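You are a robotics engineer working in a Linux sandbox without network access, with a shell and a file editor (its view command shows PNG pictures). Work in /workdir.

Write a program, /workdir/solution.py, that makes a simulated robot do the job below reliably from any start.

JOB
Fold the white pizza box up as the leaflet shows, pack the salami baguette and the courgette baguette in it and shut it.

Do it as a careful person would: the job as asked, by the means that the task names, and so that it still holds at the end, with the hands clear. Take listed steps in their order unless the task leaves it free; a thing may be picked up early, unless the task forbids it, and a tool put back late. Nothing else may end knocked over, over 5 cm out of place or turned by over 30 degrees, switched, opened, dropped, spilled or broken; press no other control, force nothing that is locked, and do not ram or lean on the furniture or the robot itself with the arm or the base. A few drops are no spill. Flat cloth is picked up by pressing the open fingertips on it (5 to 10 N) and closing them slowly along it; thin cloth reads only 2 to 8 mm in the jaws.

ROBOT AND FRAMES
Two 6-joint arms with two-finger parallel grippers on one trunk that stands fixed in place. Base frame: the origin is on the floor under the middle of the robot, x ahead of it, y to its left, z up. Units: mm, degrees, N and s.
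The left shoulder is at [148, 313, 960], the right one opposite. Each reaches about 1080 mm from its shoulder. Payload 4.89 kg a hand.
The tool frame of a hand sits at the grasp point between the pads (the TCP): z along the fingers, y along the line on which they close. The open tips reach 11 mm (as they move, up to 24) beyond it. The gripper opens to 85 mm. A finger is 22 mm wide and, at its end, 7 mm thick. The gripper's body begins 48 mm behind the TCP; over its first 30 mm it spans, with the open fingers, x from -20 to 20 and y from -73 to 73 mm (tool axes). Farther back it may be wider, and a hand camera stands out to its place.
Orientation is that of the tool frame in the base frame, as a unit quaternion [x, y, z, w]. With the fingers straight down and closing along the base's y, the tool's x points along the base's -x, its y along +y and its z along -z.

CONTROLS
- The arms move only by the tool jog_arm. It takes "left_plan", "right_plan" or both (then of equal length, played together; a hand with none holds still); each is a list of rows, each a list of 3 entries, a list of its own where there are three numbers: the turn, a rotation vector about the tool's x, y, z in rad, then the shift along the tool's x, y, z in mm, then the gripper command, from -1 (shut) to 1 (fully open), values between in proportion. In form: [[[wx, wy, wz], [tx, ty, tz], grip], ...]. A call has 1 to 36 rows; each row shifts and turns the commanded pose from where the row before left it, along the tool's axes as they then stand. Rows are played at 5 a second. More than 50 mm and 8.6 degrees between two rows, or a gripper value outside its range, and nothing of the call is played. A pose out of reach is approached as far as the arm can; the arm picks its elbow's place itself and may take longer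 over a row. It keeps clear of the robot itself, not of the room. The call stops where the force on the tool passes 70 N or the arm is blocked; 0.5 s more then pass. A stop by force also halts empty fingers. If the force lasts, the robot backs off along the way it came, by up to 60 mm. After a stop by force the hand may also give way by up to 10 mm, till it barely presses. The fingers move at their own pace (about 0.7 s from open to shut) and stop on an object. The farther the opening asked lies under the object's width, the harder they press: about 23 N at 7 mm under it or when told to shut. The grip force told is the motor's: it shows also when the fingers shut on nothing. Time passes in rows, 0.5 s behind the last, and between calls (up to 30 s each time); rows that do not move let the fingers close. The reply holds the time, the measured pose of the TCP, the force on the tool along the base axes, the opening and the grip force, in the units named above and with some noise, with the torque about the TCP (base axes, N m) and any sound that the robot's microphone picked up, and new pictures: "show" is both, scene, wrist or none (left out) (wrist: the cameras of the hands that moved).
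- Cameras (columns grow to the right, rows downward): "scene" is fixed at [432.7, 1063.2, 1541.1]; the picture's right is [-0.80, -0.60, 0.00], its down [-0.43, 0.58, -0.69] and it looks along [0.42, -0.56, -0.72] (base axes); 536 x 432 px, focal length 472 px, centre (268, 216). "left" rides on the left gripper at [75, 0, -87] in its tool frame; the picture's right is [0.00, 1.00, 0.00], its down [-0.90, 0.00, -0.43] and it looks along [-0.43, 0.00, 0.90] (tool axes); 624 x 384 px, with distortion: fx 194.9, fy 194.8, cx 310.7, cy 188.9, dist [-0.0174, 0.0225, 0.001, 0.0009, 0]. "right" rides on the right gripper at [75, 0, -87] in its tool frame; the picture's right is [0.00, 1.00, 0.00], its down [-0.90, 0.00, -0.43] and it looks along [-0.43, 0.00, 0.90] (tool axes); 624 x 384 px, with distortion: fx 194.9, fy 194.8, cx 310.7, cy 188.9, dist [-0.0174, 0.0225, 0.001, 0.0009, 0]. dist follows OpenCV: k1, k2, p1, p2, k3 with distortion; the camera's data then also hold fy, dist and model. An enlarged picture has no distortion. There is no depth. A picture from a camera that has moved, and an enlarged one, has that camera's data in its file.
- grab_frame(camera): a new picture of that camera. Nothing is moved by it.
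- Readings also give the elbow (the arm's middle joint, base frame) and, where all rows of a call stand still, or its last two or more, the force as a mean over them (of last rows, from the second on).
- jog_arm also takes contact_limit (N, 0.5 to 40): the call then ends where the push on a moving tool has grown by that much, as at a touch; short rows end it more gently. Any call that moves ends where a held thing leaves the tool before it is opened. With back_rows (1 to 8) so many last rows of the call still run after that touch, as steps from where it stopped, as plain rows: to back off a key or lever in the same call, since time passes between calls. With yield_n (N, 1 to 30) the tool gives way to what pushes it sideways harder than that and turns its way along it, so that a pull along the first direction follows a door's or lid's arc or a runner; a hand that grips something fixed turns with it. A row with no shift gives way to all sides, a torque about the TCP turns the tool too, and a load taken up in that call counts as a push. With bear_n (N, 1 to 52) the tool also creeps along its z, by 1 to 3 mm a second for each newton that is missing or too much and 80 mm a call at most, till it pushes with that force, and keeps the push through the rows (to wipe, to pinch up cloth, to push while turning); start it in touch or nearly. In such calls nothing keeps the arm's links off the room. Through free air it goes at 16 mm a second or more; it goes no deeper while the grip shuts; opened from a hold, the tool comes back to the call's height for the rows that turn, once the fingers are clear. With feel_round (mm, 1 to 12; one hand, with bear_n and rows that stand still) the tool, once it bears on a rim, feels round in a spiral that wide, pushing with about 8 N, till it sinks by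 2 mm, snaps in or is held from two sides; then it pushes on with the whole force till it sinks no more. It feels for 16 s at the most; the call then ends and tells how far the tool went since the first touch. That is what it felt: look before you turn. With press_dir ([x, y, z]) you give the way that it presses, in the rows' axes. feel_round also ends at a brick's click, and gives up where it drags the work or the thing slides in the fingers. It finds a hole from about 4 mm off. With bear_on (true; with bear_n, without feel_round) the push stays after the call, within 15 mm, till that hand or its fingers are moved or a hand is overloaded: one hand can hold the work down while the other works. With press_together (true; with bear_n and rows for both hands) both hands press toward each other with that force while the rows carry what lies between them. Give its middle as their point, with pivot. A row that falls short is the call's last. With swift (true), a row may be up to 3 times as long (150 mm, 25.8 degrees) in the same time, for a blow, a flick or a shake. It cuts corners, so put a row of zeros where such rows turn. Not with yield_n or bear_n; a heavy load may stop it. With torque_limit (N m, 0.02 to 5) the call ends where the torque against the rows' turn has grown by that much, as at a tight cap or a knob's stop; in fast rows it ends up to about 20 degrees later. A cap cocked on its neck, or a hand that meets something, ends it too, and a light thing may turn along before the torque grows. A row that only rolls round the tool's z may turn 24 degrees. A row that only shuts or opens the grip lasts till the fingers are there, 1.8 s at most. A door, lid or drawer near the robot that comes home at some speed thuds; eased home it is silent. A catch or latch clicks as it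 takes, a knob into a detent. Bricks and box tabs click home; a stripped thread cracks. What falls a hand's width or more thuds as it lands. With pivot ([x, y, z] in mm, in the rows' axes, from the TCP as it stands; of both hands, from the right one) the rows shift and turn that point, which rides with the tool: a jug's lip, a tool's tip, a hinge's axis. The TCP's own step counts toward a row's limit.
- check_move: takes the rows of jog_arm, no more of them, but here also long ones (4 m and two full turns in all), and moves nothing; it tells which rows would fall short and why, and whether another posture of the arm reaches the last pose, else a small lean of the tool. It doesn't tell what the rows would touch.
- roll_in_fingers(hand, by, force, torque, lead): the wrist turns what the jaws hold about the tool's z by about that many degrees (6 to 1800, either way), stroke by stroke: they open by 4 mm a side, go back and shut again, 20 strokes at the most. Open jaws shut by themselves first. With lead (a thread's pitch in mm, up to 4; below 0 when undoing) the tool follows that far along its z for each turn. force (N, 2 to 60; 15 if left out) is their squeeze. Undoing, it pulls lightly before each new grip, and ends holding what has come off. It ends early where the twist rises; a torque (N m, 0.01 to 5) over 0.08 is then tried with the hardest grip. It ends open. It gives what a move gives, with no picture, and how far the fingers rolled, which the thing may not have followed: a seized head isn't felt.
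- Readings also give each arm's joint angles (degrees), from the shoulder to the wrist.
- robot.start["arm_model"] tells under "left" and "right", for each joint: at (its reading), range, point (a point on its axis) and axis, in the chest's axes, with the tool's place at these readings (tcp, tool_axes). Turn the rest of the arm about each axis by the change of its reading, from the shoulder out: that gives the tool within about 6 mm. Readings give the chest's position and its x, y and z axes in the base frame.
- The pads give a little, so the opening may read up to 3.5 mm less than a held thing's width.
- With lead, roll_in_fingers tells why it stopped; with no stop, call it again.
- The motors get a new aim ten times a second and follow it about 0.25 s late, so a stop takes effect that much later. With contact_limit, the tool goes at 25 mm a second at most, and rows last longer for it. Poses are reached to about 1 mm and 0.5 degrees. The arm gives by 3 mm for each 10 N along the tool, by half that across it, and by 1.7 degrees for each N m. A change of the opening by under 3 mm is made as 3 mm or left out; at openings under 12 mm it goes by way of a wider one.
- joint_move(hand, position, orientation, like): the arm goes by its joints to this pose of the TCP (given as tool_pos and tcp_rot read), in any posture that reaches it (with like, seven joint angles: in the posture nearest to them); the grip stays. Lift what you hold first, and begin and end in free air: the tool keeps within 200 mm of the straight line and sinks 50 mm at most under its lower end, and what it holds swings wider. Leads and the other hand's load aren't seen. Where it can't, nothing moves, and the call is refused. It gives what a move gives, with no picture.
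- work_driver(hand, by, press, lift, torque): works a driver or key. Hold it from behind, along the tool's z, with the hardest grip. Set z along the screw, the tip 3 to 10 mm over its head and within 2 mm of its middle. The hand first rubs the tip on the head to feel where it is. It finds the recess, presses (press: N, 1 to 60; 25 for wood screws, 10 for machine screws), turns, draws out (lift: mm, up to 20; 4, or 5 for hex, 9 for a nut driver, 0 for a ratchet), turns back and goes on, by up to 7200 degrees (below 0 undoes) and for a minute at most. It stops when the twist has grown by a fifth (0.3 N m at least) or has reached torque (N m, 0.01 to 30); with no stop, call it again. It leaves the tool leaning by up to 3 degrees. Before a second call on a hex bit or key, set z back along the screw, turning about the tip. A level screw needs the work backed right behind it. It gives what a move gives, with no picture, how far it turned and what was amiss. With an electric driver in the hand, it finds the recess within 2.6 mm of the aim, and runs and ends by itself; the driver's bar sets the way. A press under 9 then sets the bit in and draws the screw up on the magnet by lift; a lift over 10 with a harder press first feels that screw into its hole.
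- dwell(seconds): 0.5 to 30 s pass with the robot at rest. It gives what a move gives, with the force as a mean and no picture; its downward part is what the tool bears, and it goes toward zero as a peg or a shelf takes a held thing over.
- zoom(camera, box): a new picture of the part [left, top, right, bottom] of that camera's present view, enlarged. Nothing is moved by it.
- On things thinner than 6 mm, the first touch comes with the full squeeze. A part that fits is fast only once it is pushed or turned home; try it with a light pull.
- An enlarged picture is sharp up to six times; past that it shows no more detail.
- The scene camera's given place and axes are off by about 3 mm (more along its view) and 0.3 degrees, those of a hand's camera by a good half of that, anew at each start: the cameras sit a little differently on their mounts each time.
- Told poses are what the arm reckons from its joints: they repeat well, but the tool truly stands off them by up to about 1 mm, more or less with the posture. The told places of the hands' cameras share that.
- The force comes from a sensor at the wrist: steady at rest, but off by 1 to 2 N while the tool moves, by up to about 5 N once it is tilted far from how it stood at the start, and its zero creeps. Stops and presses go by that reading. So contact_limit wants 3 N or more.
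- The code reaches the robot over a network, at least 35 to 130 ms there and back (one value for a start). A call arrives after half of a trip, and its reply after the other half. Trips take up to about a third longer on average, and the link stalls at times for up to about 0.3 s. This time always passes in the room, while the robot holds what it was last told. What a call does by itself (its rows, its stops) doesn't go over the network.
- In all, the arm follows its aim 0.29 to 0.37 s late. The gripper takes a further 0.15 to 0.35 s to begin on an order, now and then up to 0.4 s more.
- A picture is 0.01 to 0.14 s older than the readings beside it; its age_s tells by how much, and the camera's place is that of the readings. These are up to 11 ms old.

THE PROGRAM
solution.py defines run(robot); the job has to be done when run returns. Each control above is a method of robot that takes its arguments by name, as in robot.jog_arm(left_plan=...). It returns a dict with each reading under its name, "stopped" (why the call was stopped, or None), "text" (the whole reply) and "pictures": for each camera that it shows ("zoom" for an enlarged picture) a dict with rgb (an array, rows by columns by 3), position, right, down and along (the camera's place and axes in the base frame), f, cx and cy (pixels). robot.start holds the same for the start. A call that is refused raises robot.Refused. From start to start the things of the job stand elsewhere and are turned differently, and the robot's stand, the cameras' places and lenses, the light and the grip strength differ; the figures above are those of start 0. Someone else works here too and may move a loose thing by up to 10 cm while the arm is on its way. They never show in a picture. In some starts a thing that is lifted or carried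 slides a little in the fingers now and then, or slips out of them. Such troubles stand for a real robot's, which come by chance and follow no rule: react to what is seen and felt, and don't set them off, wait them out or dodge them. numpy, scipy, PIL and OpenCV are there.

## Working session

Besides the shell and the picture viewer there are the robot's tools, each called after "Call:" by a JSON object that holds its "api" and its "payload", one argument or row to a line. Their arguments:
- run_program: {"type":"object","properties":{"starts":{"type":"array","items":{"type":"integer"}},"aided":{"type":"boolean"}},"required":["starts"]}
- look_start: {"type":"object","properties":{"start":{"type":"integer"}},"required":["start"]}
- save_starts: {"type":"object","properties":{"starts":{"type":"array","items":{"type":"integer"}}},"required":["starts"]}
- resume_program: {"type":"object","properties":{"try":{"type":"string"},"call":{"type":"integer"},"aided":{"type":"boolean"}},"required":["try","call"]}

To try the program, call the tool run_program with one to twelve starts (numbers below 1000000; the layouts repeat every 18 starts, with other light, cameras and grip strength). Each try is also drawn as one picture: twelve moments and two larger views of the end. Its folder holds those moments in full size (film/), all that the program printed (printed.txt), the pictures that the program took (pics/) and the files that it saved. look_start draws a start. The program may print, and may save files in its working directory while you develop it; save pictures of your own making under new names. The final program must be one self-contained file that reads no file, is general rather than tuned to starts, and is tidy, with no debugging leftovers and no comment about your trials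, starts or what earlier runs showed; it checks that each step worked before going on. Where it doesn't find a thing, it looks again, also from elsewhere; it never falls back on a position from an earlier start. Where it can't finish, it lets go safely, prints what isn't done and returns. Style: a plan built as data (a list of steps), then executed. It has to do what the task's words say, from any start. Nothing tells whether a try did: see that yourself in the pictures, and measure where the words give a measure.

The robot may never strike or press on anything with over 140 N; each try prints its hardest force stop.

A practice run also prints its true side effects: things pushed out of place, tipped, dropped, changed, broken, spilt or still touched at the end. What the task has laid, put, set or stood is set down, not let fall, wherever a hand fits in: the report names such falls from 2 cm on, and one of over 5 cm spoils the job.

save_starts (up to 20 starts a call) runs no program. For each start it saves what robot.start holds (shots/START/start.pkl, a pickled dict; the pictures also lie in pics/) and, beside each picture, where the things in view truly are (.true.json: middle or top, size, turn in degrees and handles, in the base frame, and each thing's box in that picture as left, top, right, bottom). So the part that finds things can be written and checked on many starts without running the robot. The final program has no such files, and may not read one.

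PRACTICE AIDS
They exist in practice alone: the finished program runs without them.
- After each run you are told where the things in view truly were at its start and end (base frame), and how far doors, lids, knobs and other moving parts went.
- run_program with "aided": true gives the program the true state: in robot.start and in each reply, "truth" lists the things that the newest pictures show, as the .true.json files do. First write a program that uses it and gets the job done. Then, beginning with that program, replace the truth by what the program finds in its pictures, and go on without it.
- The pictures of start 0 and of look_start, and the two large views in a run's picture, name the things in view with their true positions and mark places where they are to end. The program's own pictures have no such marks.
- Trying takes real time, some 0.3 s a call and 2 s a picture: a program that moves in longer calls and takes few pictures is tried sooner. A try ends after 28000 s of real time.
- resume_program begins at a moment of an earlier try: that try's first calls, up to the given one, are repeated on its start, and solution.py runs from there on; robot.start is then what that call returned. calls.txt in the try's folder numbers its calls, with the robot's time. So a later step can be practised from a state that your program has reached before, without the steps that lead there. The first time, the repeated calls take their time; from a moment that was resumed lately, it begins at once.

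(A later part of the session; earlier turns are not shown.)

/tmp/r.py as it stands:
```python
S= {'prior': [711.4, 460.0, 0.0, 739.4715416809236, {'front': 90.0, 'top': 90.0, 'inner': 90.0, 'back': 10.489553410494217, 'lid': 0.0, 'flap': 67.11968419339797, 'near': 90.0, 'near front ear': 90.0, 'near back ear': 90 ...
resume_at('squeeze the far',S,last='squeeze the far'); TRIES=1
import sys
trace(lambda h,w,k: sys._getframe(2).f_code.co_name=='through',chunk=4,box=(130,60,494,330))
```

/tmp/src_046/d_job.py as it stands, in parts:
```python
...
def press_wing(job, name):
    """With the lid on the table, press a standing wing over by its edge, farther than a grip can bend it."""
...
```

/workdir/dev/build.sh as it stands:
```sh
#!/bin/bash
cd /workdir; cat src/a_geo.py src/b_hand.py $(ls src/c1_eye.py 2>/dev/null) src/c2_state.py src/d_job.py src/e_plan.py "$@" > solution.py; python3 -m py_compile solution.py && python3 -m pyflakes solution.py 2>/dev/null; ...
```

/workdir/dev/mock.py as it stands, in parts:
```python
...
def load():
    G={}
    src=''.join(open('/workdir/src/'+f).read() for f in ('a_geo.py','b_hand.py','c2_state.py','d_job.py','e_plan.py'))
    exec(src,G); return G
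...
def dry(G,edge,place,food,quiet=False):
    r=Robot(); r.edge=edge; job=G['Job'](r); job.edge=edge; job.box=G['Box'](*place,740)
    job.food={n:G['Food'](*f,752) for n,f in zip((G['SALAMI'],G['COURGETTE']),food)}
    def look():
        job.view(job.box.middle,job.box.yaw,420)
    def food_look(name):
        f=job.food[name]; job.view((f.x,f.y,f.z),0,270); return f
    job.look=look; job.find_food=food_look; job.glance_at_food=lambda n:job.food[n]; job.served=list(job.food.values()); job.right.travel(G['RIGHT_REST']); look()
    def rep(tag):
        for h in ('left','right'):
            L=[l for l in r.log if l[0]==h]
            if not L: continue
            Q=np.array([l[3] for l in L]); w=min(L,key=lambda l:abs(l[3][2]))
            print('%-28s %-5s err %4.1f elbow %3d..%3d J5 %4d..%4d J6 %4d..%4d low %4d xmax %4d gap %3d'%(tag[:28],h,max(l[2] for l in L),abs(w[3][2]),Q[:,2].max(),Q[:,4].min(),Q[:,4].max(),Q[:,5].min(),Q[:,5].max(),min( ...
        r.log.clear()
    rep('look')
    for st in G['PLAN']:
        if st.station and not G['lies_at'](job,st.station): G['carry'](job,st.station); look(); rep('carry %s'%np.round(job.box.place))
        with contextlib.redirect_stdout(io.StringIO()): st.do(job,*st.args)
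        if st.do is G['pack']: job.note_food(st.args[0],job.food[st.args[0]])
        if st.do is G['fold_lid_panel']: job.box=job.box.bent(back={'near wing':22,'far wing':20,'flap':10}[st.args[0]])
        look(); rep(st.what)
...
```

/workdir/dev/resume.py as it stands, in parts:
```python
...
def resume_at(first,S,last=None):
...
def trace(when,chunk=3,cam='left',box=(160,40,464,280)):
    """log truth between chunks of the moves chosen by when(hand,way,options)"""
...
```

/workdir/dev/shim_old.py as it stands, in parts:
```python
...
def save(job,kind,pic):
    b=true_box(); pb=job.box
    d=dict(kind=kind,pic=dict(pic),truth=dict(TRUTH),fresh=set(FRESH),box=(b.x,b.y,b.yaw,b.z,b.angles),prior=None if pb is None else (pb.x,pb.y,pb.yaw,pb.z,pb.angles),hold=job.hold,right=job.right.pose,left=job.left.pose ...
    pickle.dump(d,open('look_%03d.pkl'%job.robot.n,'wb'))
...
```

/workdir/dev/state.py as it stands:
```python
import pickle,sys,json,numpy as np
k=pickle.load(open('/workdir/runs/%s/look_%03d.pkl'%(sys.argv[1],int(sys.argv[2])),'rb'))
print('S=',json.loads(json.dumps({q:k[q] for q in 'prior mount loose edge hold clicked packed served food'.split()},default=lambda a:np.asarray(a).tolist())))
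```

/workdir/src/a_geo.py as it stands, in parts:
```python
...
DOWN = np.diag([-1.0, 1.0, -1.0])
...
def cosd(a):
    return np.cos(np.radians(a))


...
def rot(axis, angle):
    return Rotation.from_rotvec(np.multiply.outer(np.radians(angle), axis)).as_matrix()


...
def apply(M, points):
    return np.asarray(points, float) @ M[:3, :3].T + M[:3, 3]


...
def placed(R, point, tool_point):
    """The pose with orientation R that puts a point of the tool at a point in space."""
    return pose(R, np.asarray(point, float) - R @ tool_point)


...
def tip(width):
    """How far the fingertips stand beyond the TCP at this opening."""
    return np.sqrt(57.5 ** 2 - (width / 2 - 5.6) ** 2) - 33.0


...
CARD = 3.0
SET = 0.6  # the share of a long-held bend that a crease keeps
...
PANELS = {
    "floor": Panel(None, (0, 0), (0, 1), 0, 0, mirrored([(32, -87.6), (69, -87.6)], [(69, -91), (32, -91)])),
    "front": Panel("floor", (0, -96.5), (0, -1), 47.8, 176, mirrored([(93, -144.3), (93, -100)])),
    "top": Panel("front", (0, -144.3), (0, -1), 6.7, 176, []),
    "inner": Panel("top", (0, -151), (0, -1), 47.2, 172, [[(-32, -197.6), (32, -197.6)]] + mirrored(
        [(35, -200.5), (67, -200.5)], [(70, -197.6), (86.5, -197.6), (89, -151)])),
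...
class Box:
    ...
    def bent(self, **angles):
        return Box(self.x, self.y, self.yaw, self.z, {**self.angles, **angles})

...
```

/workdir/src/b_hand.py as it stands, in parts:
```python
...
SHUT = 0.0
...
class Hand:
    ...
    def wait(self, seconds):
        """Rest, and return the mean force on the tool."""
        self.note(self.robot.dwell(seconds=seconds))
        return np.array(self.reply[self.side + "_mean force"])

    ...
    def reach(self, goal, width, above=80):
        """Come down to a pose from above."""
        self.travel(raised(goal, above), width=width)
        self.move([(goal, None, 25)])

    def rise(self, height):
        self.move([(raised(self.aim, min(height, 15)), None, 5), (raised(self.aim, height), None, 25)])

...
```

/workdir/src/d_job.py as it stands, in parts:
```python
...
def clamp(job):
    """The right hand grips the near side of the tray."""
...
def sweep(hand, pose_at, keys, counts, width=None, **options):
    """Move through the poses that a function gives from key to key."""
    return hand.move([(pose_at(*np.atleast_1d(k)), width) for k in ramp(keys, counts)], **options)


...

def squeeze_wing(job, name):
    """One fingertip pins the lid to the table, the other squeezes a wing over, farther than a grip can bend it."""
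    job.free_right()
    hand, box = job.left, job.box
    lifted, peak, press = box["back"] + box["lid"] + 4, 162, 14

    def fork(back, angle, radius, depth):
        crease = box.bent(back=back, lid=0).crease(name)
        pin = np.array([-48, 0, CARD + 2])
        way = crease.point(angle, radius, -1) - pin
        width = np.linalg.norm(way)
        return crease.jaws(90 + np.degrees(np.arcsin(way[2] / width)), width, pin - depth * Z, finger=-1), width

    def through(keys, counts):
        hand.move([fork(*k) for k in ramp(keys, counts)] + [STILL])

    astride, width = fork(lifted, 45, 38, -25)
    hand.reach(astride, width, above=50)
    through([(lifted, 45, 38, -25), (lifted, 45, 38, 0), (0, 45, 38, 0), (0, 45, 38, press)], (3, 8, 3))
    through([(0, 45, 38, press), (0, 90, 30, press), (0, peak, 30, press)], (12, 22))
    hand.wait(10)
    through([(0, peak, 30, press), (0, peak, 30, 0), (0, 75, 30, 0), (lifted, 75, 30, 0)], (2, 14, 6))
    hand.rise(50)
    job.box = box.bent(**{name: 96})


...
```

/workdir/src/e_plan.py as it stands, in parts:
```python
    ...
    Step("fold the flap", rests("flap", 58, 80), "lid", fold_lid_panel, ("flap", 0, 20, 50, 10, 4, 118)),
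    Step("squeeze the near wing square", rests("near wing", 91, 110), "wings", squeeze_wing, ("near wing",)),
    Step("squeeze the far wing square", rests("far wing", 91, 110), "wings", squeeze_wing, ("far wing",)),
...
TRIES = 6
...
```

```bash
cd /workdir; sed 's/near=90 far=90 top=9. //' runs/051_start1803/log.txt | cut -c1-170
```

```text
[3] t=780 (711.5 459.8 -0.3 z739.5) err -0.5 -0.2 -0.3 back=10 flap=67 nw=73 fw=71 top=90
0 wp 4 F [-2.0, 0.2, -0.6] err [ 0.2 -0.   0. ] w 79.1 (712 460 0.0) back=11 lid=0 flap=68 near wing=73 far wing=72
1 wp 8 F [-2.5, 0.9, -1.1] err [ 0.2 -0.5  0.6] w 79.1 (712 460 0.0) back=8 lid=-0 flap=68 near wing=73 far wing=72
2 wp 12 F [-1.7, -0.1, 2.9] err [-0.7 -0.6  2.3] w 79.4 (712 461 0.0) back=8 lid=-0 flap=68 near wing=73 far wing=72
3 wp 16 F [-4.6, 0.9, 5.0] err [-1.2 -0.   3. ] w 81.2 (715 461 0.0) back=7 lid=-0 flap=68 near wing=73 far wing=72
4 wp 4 F [-0.3, 0.7, 1.3] err [ 0.2 -0.1  1.8] w 72.1 (715 461 0.0) back=7 lid=-0 flap=68 near wing=73 far wing=80
5 wp 8 F [-0.5, 2.0, 1.9] err [-0.2 -0.5  1.7] w 65.5 (712 460 1.2) back=6 lid=-0 flap=68 near wing=73 far wing=85
6 wp 12 F [0.1, 1.0, 2.2] err [ 0.1 -0.3  2.7] w 56.7 (710 459 2.3) back=6 lid=-0 flap=68 near wing=73 far wing=90
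7 wp 16 F [0.6, 1.4, 3.3] err [ 0.3 -0.3  3. ] w 50.8 (709 458 2.9) back=6 lid=-0 flap=68 near wing=73 far wing=96
8 wp 20 F [-1.4, 1.4, 4.8] err [-0.4 -0.   3.4] w 44.4 (705 456 4.5) back=5 lid=-0 flap=68 near wing=73 far wing=92
9 wp 24 F [-2.3, 2.2, 5.4] err [-0.2 -0.3  3.3] w 37.1 (704 456 4.6) back=5 lid=-0 flap=68 near wing=73 far wing=103
10 wp 28 F [-2.2, 1.1, 4.3] err [-0.  -0.2  3.3] w 31.5 (703 456 4.6) back=5 lid=-0 flap=68 near wing=73 far wing=109
11 wp 32 F [-1.8, 3.3, 5.1] err [-0.5  0.1  3.1] w 23.4 (703 456 5.2) back=5 lid=-0 flap=68 near wing=73 far wing=110
12 wp 36 F [-2.4, 1.4, 5.4] err [-0.4 -0.3  3.5] w 22.4 (703 456 5.2) back=5 lid=-0 flap=68 near wing=73 far wing=107
   [32] squeeze 22.4 1.3 [-2.57, 1.08, 5.29]
13 wp 4 F [-3.0, 1.9, -1.4] err [-0.2  0.1  0.8] w 26.2 (697 454 6.5) back=5 lid=-1 flap=68 near wing=73 far wing=80
14 wp 8 F [-3.1, 2.2, -1.1] err [-0.7 -0.5  0. ] w 38.5 (696 454 6.3) back=4 lid=-0 flap=68 near wing=73 far wing=72
15 wp 12 F [-2.9, 2.3, -1.4] err [-0.  -0.1  0.8] w 51.1 (696 454 6.3) back=4 lid=-0 flap=68 near wing=73 far wing=72
16 wp 16 F [-2.3, 1.4, -1.2] err [-0.7 -0.4  0.1] w 63.3 (696 454 6.3) back=4 lid=-0 flap=68 near wing=73 far wing=72
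17 wp 20 F [-2.0, 1.3, -1.7] err [-0.2 -0.2  0.3] w 63.3 (696 454 6.3) back=5 lid=-0 flap=68 near wing=73 far wing=72
18 wp 24 F [-1.9, 1.8, -1.4] err [-0.  -0.1  0.4] w 63.3 (696 454 6.3) back=5 lid=-0 flap=68 near wing=73 far wing=72
[48] t=849 (695.5 453.7 6.2 z739.5) err -0.5 -0.3 -0.2 back=4 flap=67 nw=73 fw=71 top=90
Stopped: could not squeeze the far wing square. Not done: squeeze the far wing square.
```

```bash
cd /workdir; python3 -c "
from PIL import Image
im=Image.open('runs/051_start1803/shots.png').crop((0,0,1600,900)); im.save('/tmp/a.png')"; grep -n "def press_wing" -A32 -r runs/046_start2/*.py dev/ops.py | head -60; ls runs/046_start2 | grep -v look
```

```text
runs/046_start2/solution.py:754:def press_wing(job, name):
runs/046_start2/solution.py-755-    """With the lid on the table, press a standing wing over by its edge, farther than a grip can bend it."""
runs/046_start2/solution.py-756-    job.free_right()
runs/046_start2/solution.py-757-    hand, box = job.left, job.box
runs/046_start2/solution.py-758-    start, peak, raised_lid = max(box[name], 85), 158, box["back"] + box["lid"] + 4
runs/046_start2/solution.py-759-
runs/046_start2/solution.py-760-    def on_edge(back, angle, depth):
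runs/046_start2/solution.py-761-        crease = box.bent(back=back, lid=0).crease(name)
runs/046_start2/solution.py-762-        point = apply(crease.frame, crease.point(angle, crease.length) + (0, 0, CARD / 2 * abs(cosd(angle)) - depth))
runs/046_start2/solution.py-763-        return placed(box.base[:3, :3] @ DOWN, point, (0, 0, tip(SHUT)))
runs/046_start2/solution.py-764-
runs/046_start2/solution.py-765-    hand.reach(on_edge(raised_lid, start, -20), SHUT)
runs/046_start2/solution.py-766-    sweep(hand, on_edge, [(raised_lid, start, -20), (raised_lid, start, 0), (0, start, 0), (0, start, 2), (0, peak, 2)],
runs/046_start2/solution.py-767-          (2, 8, 1, 15))
runs/046_start2/solution.py-768-    hand.wait(10)
runs/046_start2/solution.py-769-    sweep(hand, on_edge, [(0, peak, 1), (0, SET * peak, 1), (raised_lid, SET * peak, 0)], (9, 6))
runs/046_start2/solution.py-770-    hand.rise(30)
runs/046_start2/solution.py-771-    job.box = box.bent(**{name: SET * peak})
runs/046_start2/solution.py-772-
runs/046_start2/solution.py-773-
runs/046_start2/solution.py-774-# ---------------------------------------------------------------- packing and shutting
runs/046_start2/solution.py-775-
runs/046_start2/solution.py-776-def pack(job, name):
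runs/046_start2/solution.py-777-    job.free_right()
runs/046_start2/solution.py-778-    hand, box = job.left, job.box
runs/046_start2/solution.py-779-    food = job.look_at_food(name)
runs/046_start2/solution.py-780-    inside = [apply(np.linalg.inv(box.base), f.frame[:3, 3])[0] for f in job.food.values() if job.holds(f)]
runs/046_start2/solution.py-781-    side = -np.sign(inside[0]) if inside else 1
runs/046_start2/solution.py-782-    turn = wrap(food.yaw - box.yaw, 180)
runs/046_start2/solution.py-783-    grasp = placed(rot(Z, box.yaw + turn) @ DOWN, food.frame[:3, 3] + 3 * Z, (0, 0, tip(FOOD[1])))
runs/046_start2/solution.py-784-    goal = box.base @ placed(rot(Z, np.copysign(90, turn)) @ DOWN, (36 * side, 0, CARD + 3), (0, 0, tip(FOOD[1])))
runs/046_start2/solution.py-785-    hand.reach(raised(grasp, 35), 72)
runs/046_start2/solution.py-786-    hand.move([(grasp, None, 10), (None, 56), STILL, STILL])
calls.txt
film.png
log.txt
printed.txt
solution.py
```

View /tmp/a.png

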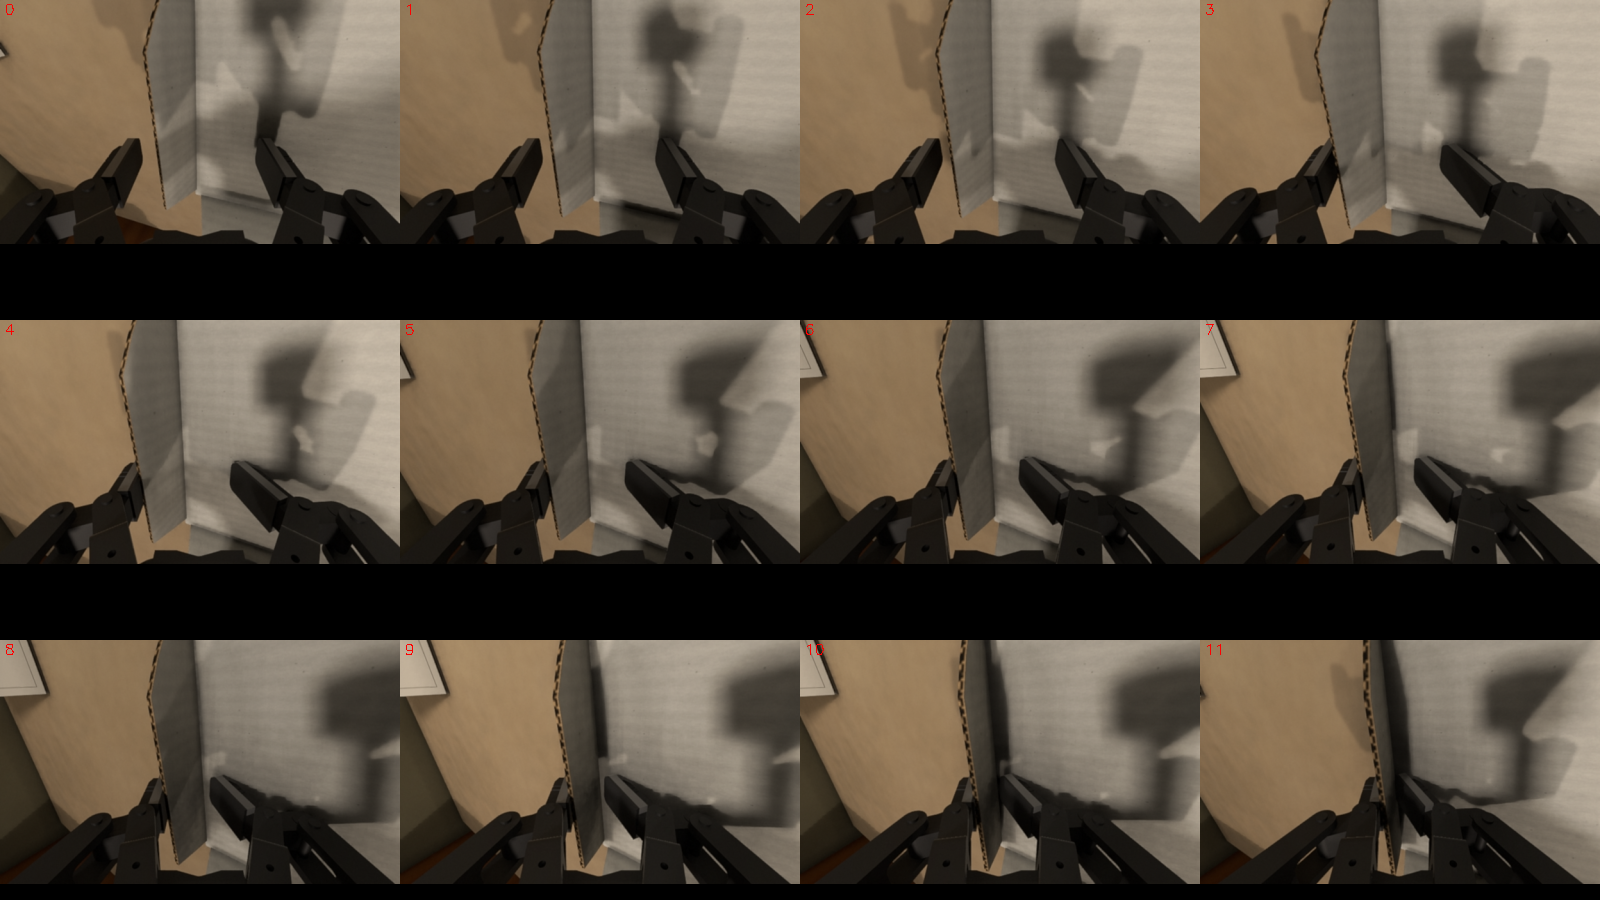

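```bash
cd /workdir; grep -n "wing" runs/046_start2/solution.py | tail -6 | cut -c1-200; for s in 11 3 13 16 2 17; do echo == $s; grep -A30 "back=3[0-9]" runs/046_start$s/log.txt | grep -v "\] w " | sed -E 's/front=.*inner=[0-9]+//; s/(near|far|nfe|nbe|ffe|fbe)=[0-9]+ //g' | head -11 | cut -c1-130; done
```

```text
755:    """With the lid on the table, press a standing wing over by its edge, farther than a grip can bend it."""
889:    Step("fold the near wing", rests("near wing", 70, 110), "lid", fold_lid_panel, ("near wing", 0, 19, 45, 14, 25, 143)),
890:    Step("fold the far wing", rests("far wing", 70, 110), "lid", fold_lid_panel, ("far wing", 15, 19, 57, 12, 25, 143)),
892:    Step("press the near wing square", rests("near wing", 91, 110), "wings", press_wing, ("near wing",)),
893:    Step("press the far wing square", rests("far wing", 91, 110), "wings", press_wing, ("far wing",)),
933:TN={'left side':'near','right side':'far','left front ear':'near front ear','left back ear':'near back ear','right front ear':'far front ear','right back ear':'far back ear','front wall':'front','
== 11
[248] t=575 (681.0 460.0 18.1 z740.2)  back=32 nw=21 tilt 0
[264] t=613 (680.0 460.0 18.1 z740.2)  back=22 nw=83 tilt 0
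Trying to fold the far wing: the left hand holds no card: the fingers stand at 9.1 mm.
[281] t=646 (680.0 460.0 18.1 z740.2)  back=23 lid=-2 nw=83 fw=4 tilt 0
Trying to fold the far wing: the left hand holds no card: the fingers stand at 6.4 mm.
[301] t=686 (680.0 460.0 18.1 z740.2)  back=21 lid=-2 nw=83 fw=15 tilt 0
[321] t=732 (680.0 461.0 18.1 z740.2)  back=21 lid=-2 nw=83 fw=76 tilt 0
[337] t=766 (680.0 461.0 18.1 z740.2)  back=12 lid=-2 flap=71 nw=82 fw=76 tilt 0
[353] t=796 (713.0 459.0 0.5 z740.2)  back=11 flap=67 nw=82 fw=76 tilt 0
[362] t=825 (713.0 461.0 1.5 z740.2)  back=8 lid=-2 flap=67 nw=95 fw=76 tilt 0
Trying to press the far wing square: the left hand fell short of its goal.
== 3
[235] t=558 (682.0 461.0 18.1 z740.0)  back=31 nw=21 tilt 0
[251] t=598 (682.0 461.0 18.1 z740.0)  back=23 nw=84 tilt 0
[267] t=635 (681.0 461.0 18.1 z740.0)  back=21 nw=84 fw=74 tilt 0
[283] t=669 (681.0 461.0 18.1 z740.0)  back=12 flap=71 nw=84 fw=74 tilt 0
[299] t=700 (713.0 459.0 0.0 z740.0)  back=11 flap=68 nw=83 fw=74 tilt 0
[308] t=729 (712.0 460.0 0.6 z740.0)  back=8 flap=68 nw=94 fw=74 tilt 0
[317] t=758 (733.0 442.0 13.3 z740.0)  back=7 lid=-2 flap=68 nw=94 fw=58 tilt 0
[329] t=778 (711.0 460.0 0.5 z740.0)  back=8 lid=-2 flap=68 nw=94 fw=58 tilt 0
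[338] t=807 (711.0 460.0 0.0 z740.0)  back=7 lid=-2 flap=68 nw=94 fw=58 tilt 0
[347] t=836 (711.0 460.0 0.0 z740.0)  back=7 lid=-2 flap=68 nw=94 fw=58 tilt 0
[356] t=866 (711.0 460.0 0.0 z740.0)  back=7 lid=-2 flap=68 nw=94 fw=58 tilt 0
== 13
[271] t=628 (680.0 460.0 18.1 z740.3)  back=32 tilt 0
[287] t=665 (680.0 459.0 18.1 z740.3)  back=21 nw=83 tilt 0
[303] t=702 (680.0 460.0 18.1 z740.3)  back=17 nw=83 fw=86 tilt 0
[319] t=735 (680.0 460.0 18.1 z740.3)  back=9 flap=71 nw=83 fw=86 tilt 0
[335] t=766 (713.0 459.0 0.0 z740.3)  back=8 flap=67 nw=83 fw=79 tilt 0
[344] t=795 (713.0 460.0 0.6 z740.3)  back=6 lid=-2 flap=67 nw=96 fw=79 tilt 0
[353] t=825 (712.0 463.0 -0.6 z740.3)  back=5 lid=-2 flap=67 nw=96 fw=94 tilt 0
grip 48.4 3.3
weight [-0.07 -0.14 -0.61] 48.4 3.6
over [-0.15 -0.06 -0.93] 48.4 3.4
[375] t=866 (712.0 463.0 -0.6 z740.3)  back=5 lid=-2 flap=67 nw=96 fw=94 tilt 0
== 16
[234] t=538 (680.0 461.0 18.1 z740.4)  back=31 nw=21 tilt 0
[250] t=574 (680.0 461.0 18.1 z740.4)  back=25 nw=83 tilt 0
[266] t=609 (680.0 461.0 18.1 z740.4)  back=19 nw=83 fw=77 tilt 0
[282] t=642 (680.0 461.0 18.1 z740.4)  back=12 flap=71 nw=83 fw=77 tilt 0
[298] t=672 (713.0 459.0 0.0 z740.4)  back=11 flap=68 nw=83 fw=77 tilt 0
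[307] t=701 (713.0 460.0 0.6 z740.4)  back=8 flap=68 nw=94 fw=77 tilt 0
Trying to press the far wing square: the left hand fell short of its goal.
[316] t=720 (726.0 450.0 9.7 z740.4)  back=7 flap=68 nw=94 fw=76 tilt 0
[328] t=739 (712.0 459.0 0.0 z740.4)  back=8 flap=68 nw=94 fw=76 tilt 0
Trying to press the far wing square: the left hand fell short of its goal.
[337] t=758 (729.0 458.0 10.4 z740.4)  back=7 flap=68 nw=94 fw=76 tilt 0
== 2
[234] t=563 (680.0 461.0 18.1 z740.4)  back=31 tilt 0
[250] t=601 (680.0 461.0 18.5 z740.4)  back=24 nw=83 tilt 0
[266] t=638 (680.0 460.0 18.1 z740.4)  back=16 nw=83 fw=86 tilt 0
[282] t=673 (680.0 460.0 18.1 z740.4)  back=9 flap=71 nw=83 fw=86 tilt 0
[298] t=704 (713.0 460.0 0.0 z740.4)  back=8 flap=68 nw=83 fw=78 tilt 0
[307] t=734 (713.0 460.0 0.6 z740.4)  back=6 flap=68 nw=95 fw=78 tilt 0
Trying to press the far wing square: the left hand fell short of its goal.
[316] t=754 (720.0 441.0 7.5 z740.4)  back=6 flap=68 nw=95 fw=78 tilt 0
[328] t=775 (712.0 460.0 0.0 z740.4)  back=6 flap=68 nw=94 fw=78 tilt 0
[337] t=804 (711.0 462.0 -1.7 z740.4)  back=5 flap=68 nw=94 fw=94 tilt 0
grip 49.1 2.9
== 17
[233] t=562 (711.0 449.0 23.5 z740.5)  back=32 nw=21 tilt 0
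[249] t=599 (711.0 449.0 23.5 z740.5)  back=24 nw=84 tilt 0
[265] t=636 (711.0 449.0 23.5 z740.5)  back=17 nw=84 fw=86 tilt 0
[281] t=670 (711.0 449.0 23.5 z740.5)  back=10 flap=71 nw=84 fw=86 tilt 0
[297] t=702 (763.0 460.0 0.0 z740.5)  back=10 flap=68 nw=83 fw=81 tilt 0
[306] t=731 (763.0 461.0 0.6 z740.5)  back=7 flap=68 nw=94 fw=81 tilt 0
[315] t=761 (772.0 459.0 1.7 z740.5)  back=6 flap=68 nw=94 fw=93 tilt 0
[327] t=782 (750.0 450.0 12.1 z740.5)  back=6 flap=68 nw=94 fw=93 tilt 0
grip 49.3 3.5
weight [-0.02  0.17 -0.66] 49.3 2.7
over [ 0.09 -0.17 -0.61] 49.3 3.5
```

```bash
cd /workdir; cp src/d_job.py dev/d_job_fork.py; python3 - <<'E'
p='src/d_job.py'; s=open(p).read()
i=s.index('def squeeze_wing'); j=s.index('# ---------------------------------------------------------------- packing')
s=s[:i]+'''def press_wing(job, name):
    """With the lid on the table, press a standing wing over by its edge, farther than a grip can bend it."""
    clamp(job)
    hand, box = job.left, job.box
    start, peak, lifted = box[name], 160, box["back"] + box["lid"] + 4

    def on_edge(back, angle, depth):
        crease = box.bent(back=back, lid=0).crease(name)
        point = crease.point(angle, crease.length) + (0, 0, CARD / 2 * abs(cosd(angle)) - depth)
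        return placed(box.base[:3, :3] @ DOWN, apply(crease.frame, point), (0, 0, tip(SHUT)))

    hand.reach(on_edge(lifted, start, -20), SHUT)
    sweep(hand, on_edge, [(lifted, start, -20), (lifted, start, 0), (0, start, 0), (0, start, 2)], (2, 8, 2))
    sweep(hand, on_edge, [(0, start, 2), (0, 100, 3.5), (0, peak, 2)], (8, 14))
    hand.wait(10)
    sweep(hand, on_edge, [(0, peak, 1), (0, SET * peak, 1), (lifted, SET * peak, 0)], (9, 6))
    hand.rise(30)
    job.box = box.bent(**{name: SET * peak})


'''+s[j:]
open(p,'w').write(s)
p='src/e_plan.py'; s=open(p).read()
s=s.replace('squeeze_wing','press_wing').replace('"squeeze the','"press the')
open(p,'w').write(s)
E
python3 dev/state.py 049_start1803 320 > /tmp/r.py; cat >> /tmp/r.py <<'E'
resume_at('press the near',S,last='press the far'); TRIES=1
import sys
trace(lambda h,w,k: sys._getframe(3).f_code.co_name=='press_wing' and sys._getframe(2).f_code.co_name=='sweep',chunk=4,box=(130,60,494,330))
E
dev/build.sh dev/shim.py dev/resume.py /tmp/r.py
```

```text
(no output)
```

Call:
{"api": "resume_program", "payload": {
  "try": "049_start1803",
  "call": 320,
  "aided": true
}}

```text
start 1803: the program ran to its end; ended at 906 s after 77 calls; force stops 0; side effects: none; picture: runs/052_start1803/film.png
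truly, at the start (base frame, mm): white pizza box middle [796.0, 499.0, 741.0], turned 18.0 degrees; salami baguette middle [748.0, 189.0, 763.0], turned 172.0 degrees; white pizza box inside top [795.0, 501.0, 743.0], turned 18.0 degrees; courgette baguette middle [728.0, 99.0, 763.0], turned 164.0 degrees; red plug middle [756.0, -58.0, 747.0], turned -81.0 degrees; yellow plug middle [758.0, -198.0, 747.0], turned -81.0 degrees; serving board middle [738.0, 145.0, 746.0], turned 167.0 degrees; white pizza box left back ear middle [648.0, 577.0, 741.0], turned to 0.0 degrees (shut 90.0, open 0.0); white pizza box left side middle [686.0, 462.0, 741.0], turned to 0.0 degrees (shut 90.0, open 0.0); white pizza box left lid wing middle [620.0, 693.0, 741.0], turned to 0.0 degrees (shut 90.0, open 0.0)
truly, at the end (base frame, mm): white pizza box middle [711.0, 460.0, 741.0], turned 0.0 degrees; salami baguette middle [748.0, 189.0, 763.0], turned 172.0 degrees; white pizza box inside top [711.0, 462.0, 743.0], turned 0.0 degrees; courgette baguette middle [728.0, 99.0, 763.0], turned 164.0 degrees; white pizza box right back ear middle [777.0, 553.0, 766.0], turned to 90.1 degrees (shut 90.0, open 0.0); white pizza box left back ear middle [647.0, 553.0, 766.0], turned to 90.2 degrees (shut 90.0, open 0.0); white pizza box back wall middle [712.0, 581.0, 742.0], turned to 0.2 degrees (shut 90.0, open 0.0); white pizza box right side middle [803.0, 459.0, 766.0], turned to 89.7 degrees (shut 90.0, open 0.0); white pizza box right lid wing middle [798.0, 699.0, 761.0], turned to 94.9 degrees (shut 90.0, open 0.0); white pizza box lid middle [713.0, 696.0, 742.0], turned to -0.0 degrees (shut 90.0, open 0.0); white pizza box left lid wing middle [627.0, 700.0, 761.0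], turned to 95.2 degrees (shut 90.0, open 0.0); white pizza box left side middle [620.0, 460.0, 766.0], turned to 89.8 degrees (shut 90.0, open 0.0); white pizza box wall top middle [711.0, 366.0, 789.0], turned to 92.4 degrees (shut 90.0, open 0.0); white pizza box inner wall middle [711.0, 370.0, 766.0], turned to 86.7 degrees (shut 90.0, open 0.0); white pizza box lid flap middle [713.0, 795.0, 761.0], turned to 67.7 degrees (shut 90.0, open 0.0); white pizza box front wall middle [711.0, 363.0, 766.0], turned to 89.4 degrees (shut 90.0, open 0.0)
truly, parts that move: white pizza box left back ear turns from 90 (shut) to 0 (open) degrees: 0 at the start, 0 to 90.3 on the way, 90.2 at the end; white pizza box left side turns from 90 (shut) to 0 (open) degrees: 0 at the start, 0 to 90 on the way, 89.8 at the end; white pizza box left lid wing turns from 90 (shut) to 0 (open) degrees: 0 at the start, 0 to 159.2 on the way, 95.2 at the end; white pizza box right back ear turns from 90 (shut) to 0 (open) degrees: 90.1 at the start, 90.1 to 90.1 on the way, 90.1 at the end; white pizza box right lid wing turns from 90 (shut) to 0 (open) degrees: 72.2 at the start, 71.8 to 158.5 on the way, 94.9 at the end; white pizza box lid turns from 90 (shut) to 0 (open) degrees: 0.3 at the start, -0.6 to 0.3 on the way, -0 at the end; white pizza box back wall turns from 90 (shut) to 0 (open) degrees: 10.6 at the start, -0.1 to 10.6 on the way, 0.2 at the end; white pizza box right side turns from 90 (shut) to 0 (open) degrees: 89.7 at the start, 89.7 to 89.7 on the way, 89.7 at the end
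The box is folded, packed and shut.
```

```bash
cd /workdir; sed -E 's/near=.. far=.. top=9. //; s/flap=.. //; s/ w 0.. / /' runs/052_start1803/log.txt | cut -c1-170
```

```text
[3] t=780 (711.5 459.8 -0.3 z739.5) err -0.5 -0.2 -0.3 back=10 nw=73 fw=71 top=90
0 wp 4 F [-0.7, -0.5, -0.4] err [ 0.1 -0.3  0.2] (711 460 0.0) back=10 lid=0 near wing=73 far wing=72
1 wp 8 F [-1.0, -0.2, 0.5] err [-0.  -0.2  0.1] (711 460 0.0) back=4 lid=-1 near wing=72 far wing=72
2 wp 12 F [-1.6, -0.6, 3.2] err [-0.2 -0.3  0.7] (711 459 -0.5) back=0 lid=-0 near wing=71 far wing=72
3 wp 4 F [-2.1, 0.7, 3.5] err [-1.   0.2  0.7] (712 459 -0.6) back=0 lid=0 near wing=73 far wing=72
4 wp 8 F [-2.8, -0.3, 8.1] err [-0.4  0.   2.9] (712 459 -0.6) back=0 lid=0 near wing=87 far wing=72
5 wp 12 F [-0.7, -1.3, 11.0] err [ 0.5 -0.2  4.6] (712 459 -0.6) back=0 lid=0 near wing=105 far wing=72
6 wp 16 F [3.0, -1.7, 13.2] err [ 2.3 -0.4  5.9] (712 459 -0.6) back=0 lid=-0 near wing=124 far wing=72
7 wp 20 F [1.7, 1.0, 5.8] err [1.2 0.5 3.4] (711 461 0.5) back=0 lid=0 near wing=148 far wing=72
8 wp 24 F [2.0, 0.2, 4.8] err [ 0.8 -0.   2.1] (711 461 0.5) back=0 lid=0 near wing=159 far wing=72
9 wp 4 F [-0.3, -1.3, 1.8] err [-0.2 -0.1  1.1] (711 461 0.0) back=0 lid=-0 near wing=130 far wing=72
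10 wp 8 F [-0.5, -1.4, 0.6] err [ 0.4 -0.5  0.4] (711 461 0.0) back=0 lid=-0 near wing=101 far wing=72
11 wp 12 F [-0.4, -0.4, -0.3] err [ 0.5 -0.   0.2] (711 460 0.0) back=0 lid=-0 near wing=95 far wing=72
12 wp 16 F [-0.6, 0.2, -0.5] err [-0.4 -0.7 -0.2] (711 460 0.0) back=0 lid=-0 near wing=95 far wing=72
[40] t=837 (710.5 460.0 -0.6 z739.5) err -0.5 0.0 -0.1 nw=95 fw=71 top=90
13 wp 4 F [-1.3, -0.5, 1.0] err [-0.6  0.  -0.1] (711 460 0.0) back=0 lid=-0 near wing=95 far wing=72
14 wp 8 F [-1.0, -0.5, 0.5] err [-0.3  0.5  0.1] (711 460 0.0) back=0 lid=-0 near wing=95 far wing=72
15 wp 12 F [-0.1, -0.2, 2.5] err [-0.8  0.5  1.1] (711 460 0.0) back=0 lid=-0 near wing=95 far wing=72
16 wp 4 F [-0.3, -0.3, 0.3] err [-0.5 -0.1  0.6] (711 460 0.0) back=0 lid=-0 near wing=95 far wing=73
17 wp 8 F [1.3, -1.1, 3.7] err [-0.1  0.5  2.3] (711 460 0.0) back=0 lid=-0 near wing=95 far wing=82
18 wp 12 F [0.1, -1.7, 8.7] err [0.2 0.2 5.2] (711 460 0.0) back=0 lid=0 near wing=95 far wing=97
19 wp 16 F [-4.0, -3.9, 17.3] err [-0.4  0.2  8.9] (711 460 0.0) back=0 lid=0 near wing=95 far wing=112
20 wp 20 F [-4.3, -2.4, 7.1] err [-1.4  0.2  3.4] (713 460 -1.1) back=-0 lid=0 near wing=95 far wing=148
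21 wp 24 F [-2.8, -1.7, 5.3] err [-1.3  0.6  2.1] (713 459 -1.1) back=-0 lid=0 near wing=95 far wing=158
22 wp 4 F [-0.9, 1.0, 2.7] err [-0.5  0.8  1.4] (712 459 -1.1) back=0 lid=-0 near wing=95 far wing=128
23 wp 8 F [-1.8, 0.6, 1.6] err [-0.6  0.1  0.2] (712 459 -1.1) back=0 lid=-0 near wing=95 far wing=101
24 wp 12 F [-1.4, -0.3, -0.3] err [-0.   0.7  0.2] (712 460 -0.5) back=0 lid=-0 near wing=95 far wing=95
25 wp 16 F [-0.9, -0.3, -0.1] err [-0.4  0.3  0. ] (712 460 -0.5) back=0 lid=-0 near wing=95 far wing=95
[73] t=894 (710.4 460.1 -0.5 z739.5) err -0.6 0.1 -0.0 nw=95 fw=95 top=90
The box is folded, packed and shut.
```

```bash
cd /workdir; python3 -c "
from PIL import Image
import numpy as np
a=np.array(Image.open('runs/052_start1803/shots.png'))
t=lambda k:a[k//4*320:k//4*320+245,k%4*400:k%4*400+400]
Image.fromarray(np.vstack([np.hstack([t(k) for k in r]) for r in ((2,3,4,6),(15,16,17,18),(19,20,21,22))])).save('/tmp/a.png')"
```

```text
(no output)
```

View /tmp/a.png

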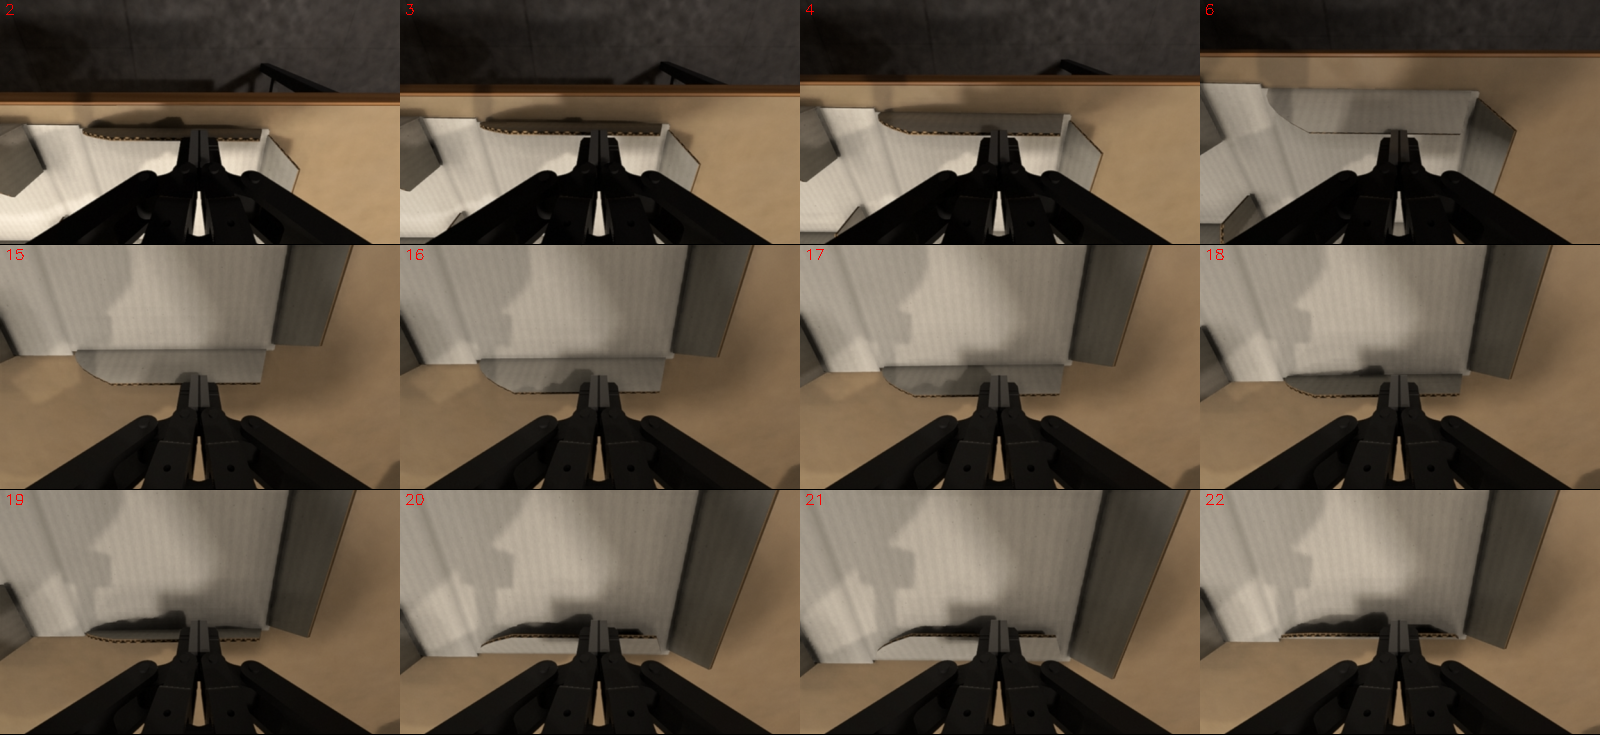

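```bash
cd /workdir; python3 - <<'E'
p='src/d_job.py'; s=open(p).read()
s=s.replace('''        return placed(box.base[:3, :3] @ DOWN, apply(crease.frame, point), (0, 0, tip(SHUT)))
''','''        lean = rot(Y, side * np.interp(angle, (60, 115), (18, 0)))
        return placed(box.base[:3, :3] @ lean @ DOWN, apply(crease.frame, point), (3 * side, 0, tip(SHUT)))
''')
s=s.replace('''    hand, box = job.left, job.box
    start, peak, lifted = box[name], 160,''','''    hand, box, side = job.left, job.box, PANELS[name].out[0]
    start, peak, lifted = box[name], 160,''')
s=s.replace('(0, start, 0), (0, start, 2)], (2, 8, 2))','(0, start, 0), (0, start, 3.5)], (2, 8, 2))').replace('[(0, start, 2), (0, 100, 3.5), (0, peak, 2)], (8, 14))','[(0, start, 3.5), (0, 100, 3.5), (0, peak, 2)], (8, 16))')
open(p,'w').write(s)
p='dev/mock.py'; s=open(p).read()
s=s.replace("'b_hand.py','c2_state.py'","'b_hand.py','c1_eye.py','c2_state.py'").replace("job.look=look;","job.snap=lambda w:None; job.look=look;").replace("for st in G['PLAN']:","for st in G['PLAN'][2:]:")
open(p,'w').write(s)
E
python3 dev/mock.py 17 | tail -22; dev/build.sh dev/shim.py dev/resume.py /tmp/r.py
```

```text
fold the near front ear in   left  err  0.0 elbow  57..125 J5   89..  90 J6 -140..   8 low  243 xmax  821 gap 113
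crease the inner wall        left  err  0.0 elbow  56..125 J5   90.. 137 J6  -53.. -25 low  184 xmax  824 gap 232
crease the inner wall        right err  0.0 elbow  43..120 J5   64..  89 J6   18..  89 low  999 xmax  622 gap 461
fold the front wall up and r left  err  0.0 elbow  39..106 J5   90..  99 J6  -52.. -38 low   58 xmax  880 gap   9
fold the front wall up and r right err  0.0 elbow  26..115 J5   68..  89 J6   -9..  18 low    3 xmax  685 gap   1
carry [710. 448.  23.]       left  err  0.0 elbow  46..112 J5   89..  90 J6  -44.. 100 low   90 xmax  868 gap 414
raise the back wall and the  left  err  0.0 elbow  72..153 J5   37.. 152 J6   -1..  46 low  309 xmax  751 gap 103
raise the back wall and the  right err  0.0 elbow  27.. 95 J5   45..  87 J6  -77..  13 low   53 xmax  790 gap 305
fold the near wing           left  err  0.0 elbow  73..150 J5   84.. 115 J6   -2.. 101 low  122 xmax  803 gap 181
fold the far wing            left  err  0.0 elbow  21..114 J5   90.. 115 J6   -2..  94 low   72 xmax  946 gap 208
fold the flap                left  err  0.0 elbow  72..104 J5   65.. 121 J6  -39..  -2 low  156 xmax  750 gap 248
carry [763. 460.   0.]       left  err  0.0 elbow  48..112 J5   89..  90 J6  -21.. 100 low   90 xmax  852 gap 412
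carry [763. 460.   0.]       right err  0.0 elbow  28.. 97 J5   45..  89 J6  -83..  18 low   53 xmax  814 gap 323
press the near wing square   left  err  0.0 elbow  48..102 J5   81..  90 J6  -40.. -21 low   79 xmax  852 gap 268
press the near wing square   right err  0.0 elbow  27.. 95 J5   54..  86 J6  -44..  14 low   53 xmax  751 gap 292
press the far wing square    left  err 219.6 elbow   2.. 60 J5   90..  95 J6  -31.. -21 low   65 xmax  989 gap 266
carry [750. 450.  12.]       left  err  0.0 elbow  53..106 J5   89..  90 J6  -14..  88 low   90 xmax  842 gap 429
carry [750. 450.  12.]       right err  0.0 elbow  27.. 97 J5   53..  89 J6  -48..  18 low   53 xmax  751 gap 323
pack the salami baguette     left  err  0.0 elbow  57.. 81 J5   90..  90 J6  -91..  11 low   62 xmax  855 gap 219
pack the courgette baguette  left  err  0.0 elbow  51.. 97 J5   90..  90 J6  -91..   5 low   62 xmax  903 gap 294
shut the lid                 left  err  0.0 elbow  56.. 83 J5   49.. 104 J6  -48..   8 low   76 xmax  839 gap  60
shut the lid                 right err  0.0 elbow  38.. 97 J5   33..  89 J6  -72..  18 low   37 xmax  811 gap  68
```

Call:
{"api": "resume_program", "payload": {
  "try": "049_start1803",
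  "call": 320,
  "aided": true
}}

```text
start 1803: the program ran to its end; ended at 905 s after 77 calls; force stops 0; side effects: none; picture: runs/053_start1803/film.png
truly, at the start (base frame, mm): white pizza box middle [796.0, 499.0, 741.0], turned 18.0 degrees; salami baguette middle [748.0, 189.0, 763.0], turned 172.0 degrees; white pizza box inside top [795.0, 501.0, 743.0], turned 18.0 degrees; courgette baguette middle [728.0, 99.0, 763.0], turned 164.0 degrees; red plug middle [756.0, -58.0, 747.0], turned -81.0 degrees; yellow plug middle [758.0, -198.0, 747.0], turned -81.0 degrees; serving board middle [738.0, 145.0, 746.0], turned 167.0 degrees; white pizza box left back ear middle [648.0, 577.0, 741.0], turned to 0.0 degrees (shut 90.0, open 0.0); white pizza box left side middle [686.0, 462.0, 741.0], turned to 0.0 degrees (shut 90.0, open 0.0); white pizza box left lid wing middle [620.0, 693.0, 741.0], turned to 0.0 degrees (shut 90.0, open 0.0)
truly, at the end (base frame, mm): white pizza box middle [712.0, 460.0, 741.0], turned 0.0 degrees; salami baguette middle [748.0, 189.0, 763.0], turned 172.0 degrees; white pizza box inside top [712.0, 462.0, 743.0], turned 0.0 degrees; courgette baguette middle [728.0, 99.0, 763.0], turned 164.0 degrees; white pizza box right back ear middle [777.0, 553.0, 766.0], turned to 90.1 degrees (shut 90.0, open 0.0); white pizza box left back ear middle [648.0, 553.0, 766.0], turned to 90.2 degrees (shut 90.0, open 0.0); white pizza box back wall middle [712.0, 581.0, 742.0], turned to 0.2 degrees (shut 90.0, open 0.0); white pizza box right side middle [803.0, 459.0, 766.0], turned to 89.7 degrees (shut 90.0, open 0.0); white pizza box right lid wing middle [799.0, 699.0, 761.0], turned to 93.2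 degrees (shut 90.0, open 0.0); white pizza box lid middle [713.0, 696.0, 742.0], turned to -0.1 degrees (shut 90.0, open 0.0); white pizza box left lid wing middle [628.0, 700.0, 761.0], turned to 94.6 degrees (shut 90.0, open 0.0); white pizza box left side middle [620.0, 460.0, 766.0], turned to 89.8 degrees (shut 90.0, open 0.0); white pizza box wall top middle [711.0, 366.0, 789.0], turned to 92.4 degrees (shut 90.0, open 0.0); white pizza box right front ear middle [774.0, 366.0, 766.0], turned to 89.6 degrees (shut 90.0, open 0.0); white pizza box inner wall middle [711.0, 370.0, 766.0], turned to 86.7 degrees (shut 90.0, open 0.0); white pizza box lid flap middle [714.0, 795.0, 760.0], turned to 67.7 degrees (shut 90.0, open 0.0)
truly, parts that move: white pizza box left back ear turns from 90 (shut) to 0 (open) degrees: 0 at the start, 0 to 90.3 on the way, 90.2 at the end; white pizza box left side turns from 90 (shut) to 0 (open) degrees: 0 at the start, 0 to 90 on the way, 89.8 at the end; white pizza box left lid wing turns from 90 (shut) to 0 (open) degrees: 0 at the start, 0 to 158.2 on the way, 94.6 at the end; white pizza box right back ear turns from 90 (shut) to 0 (open) degrees: 90.1 at the start, 90.1 to 90.1 on the way, 90.1 at the end; white pizza box right lid wing turns from 90 (shut) to 0 (open) degrees: 72.2 at the start, 71.4 to 158.3 on the way, 93.2 at the end; white pizza box lid turns from 90 (shut) to 0 (open) degrees: 0.3 at the start, -0.7 to 0.3 on the way, -0.1 at the end; white pizza box back wall turns from 90 (shut) to 0 (open) degrees: 10.6 at the start, 0 to 10.6 on the way, 0.2 at the end; white pizza box right side turns from 90 (shut) to 0 (open) degrees: 89.7 at the start, 89.7 to 89.7 on the way, 89.7 at the end
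The box is folded, packed and shut.
```

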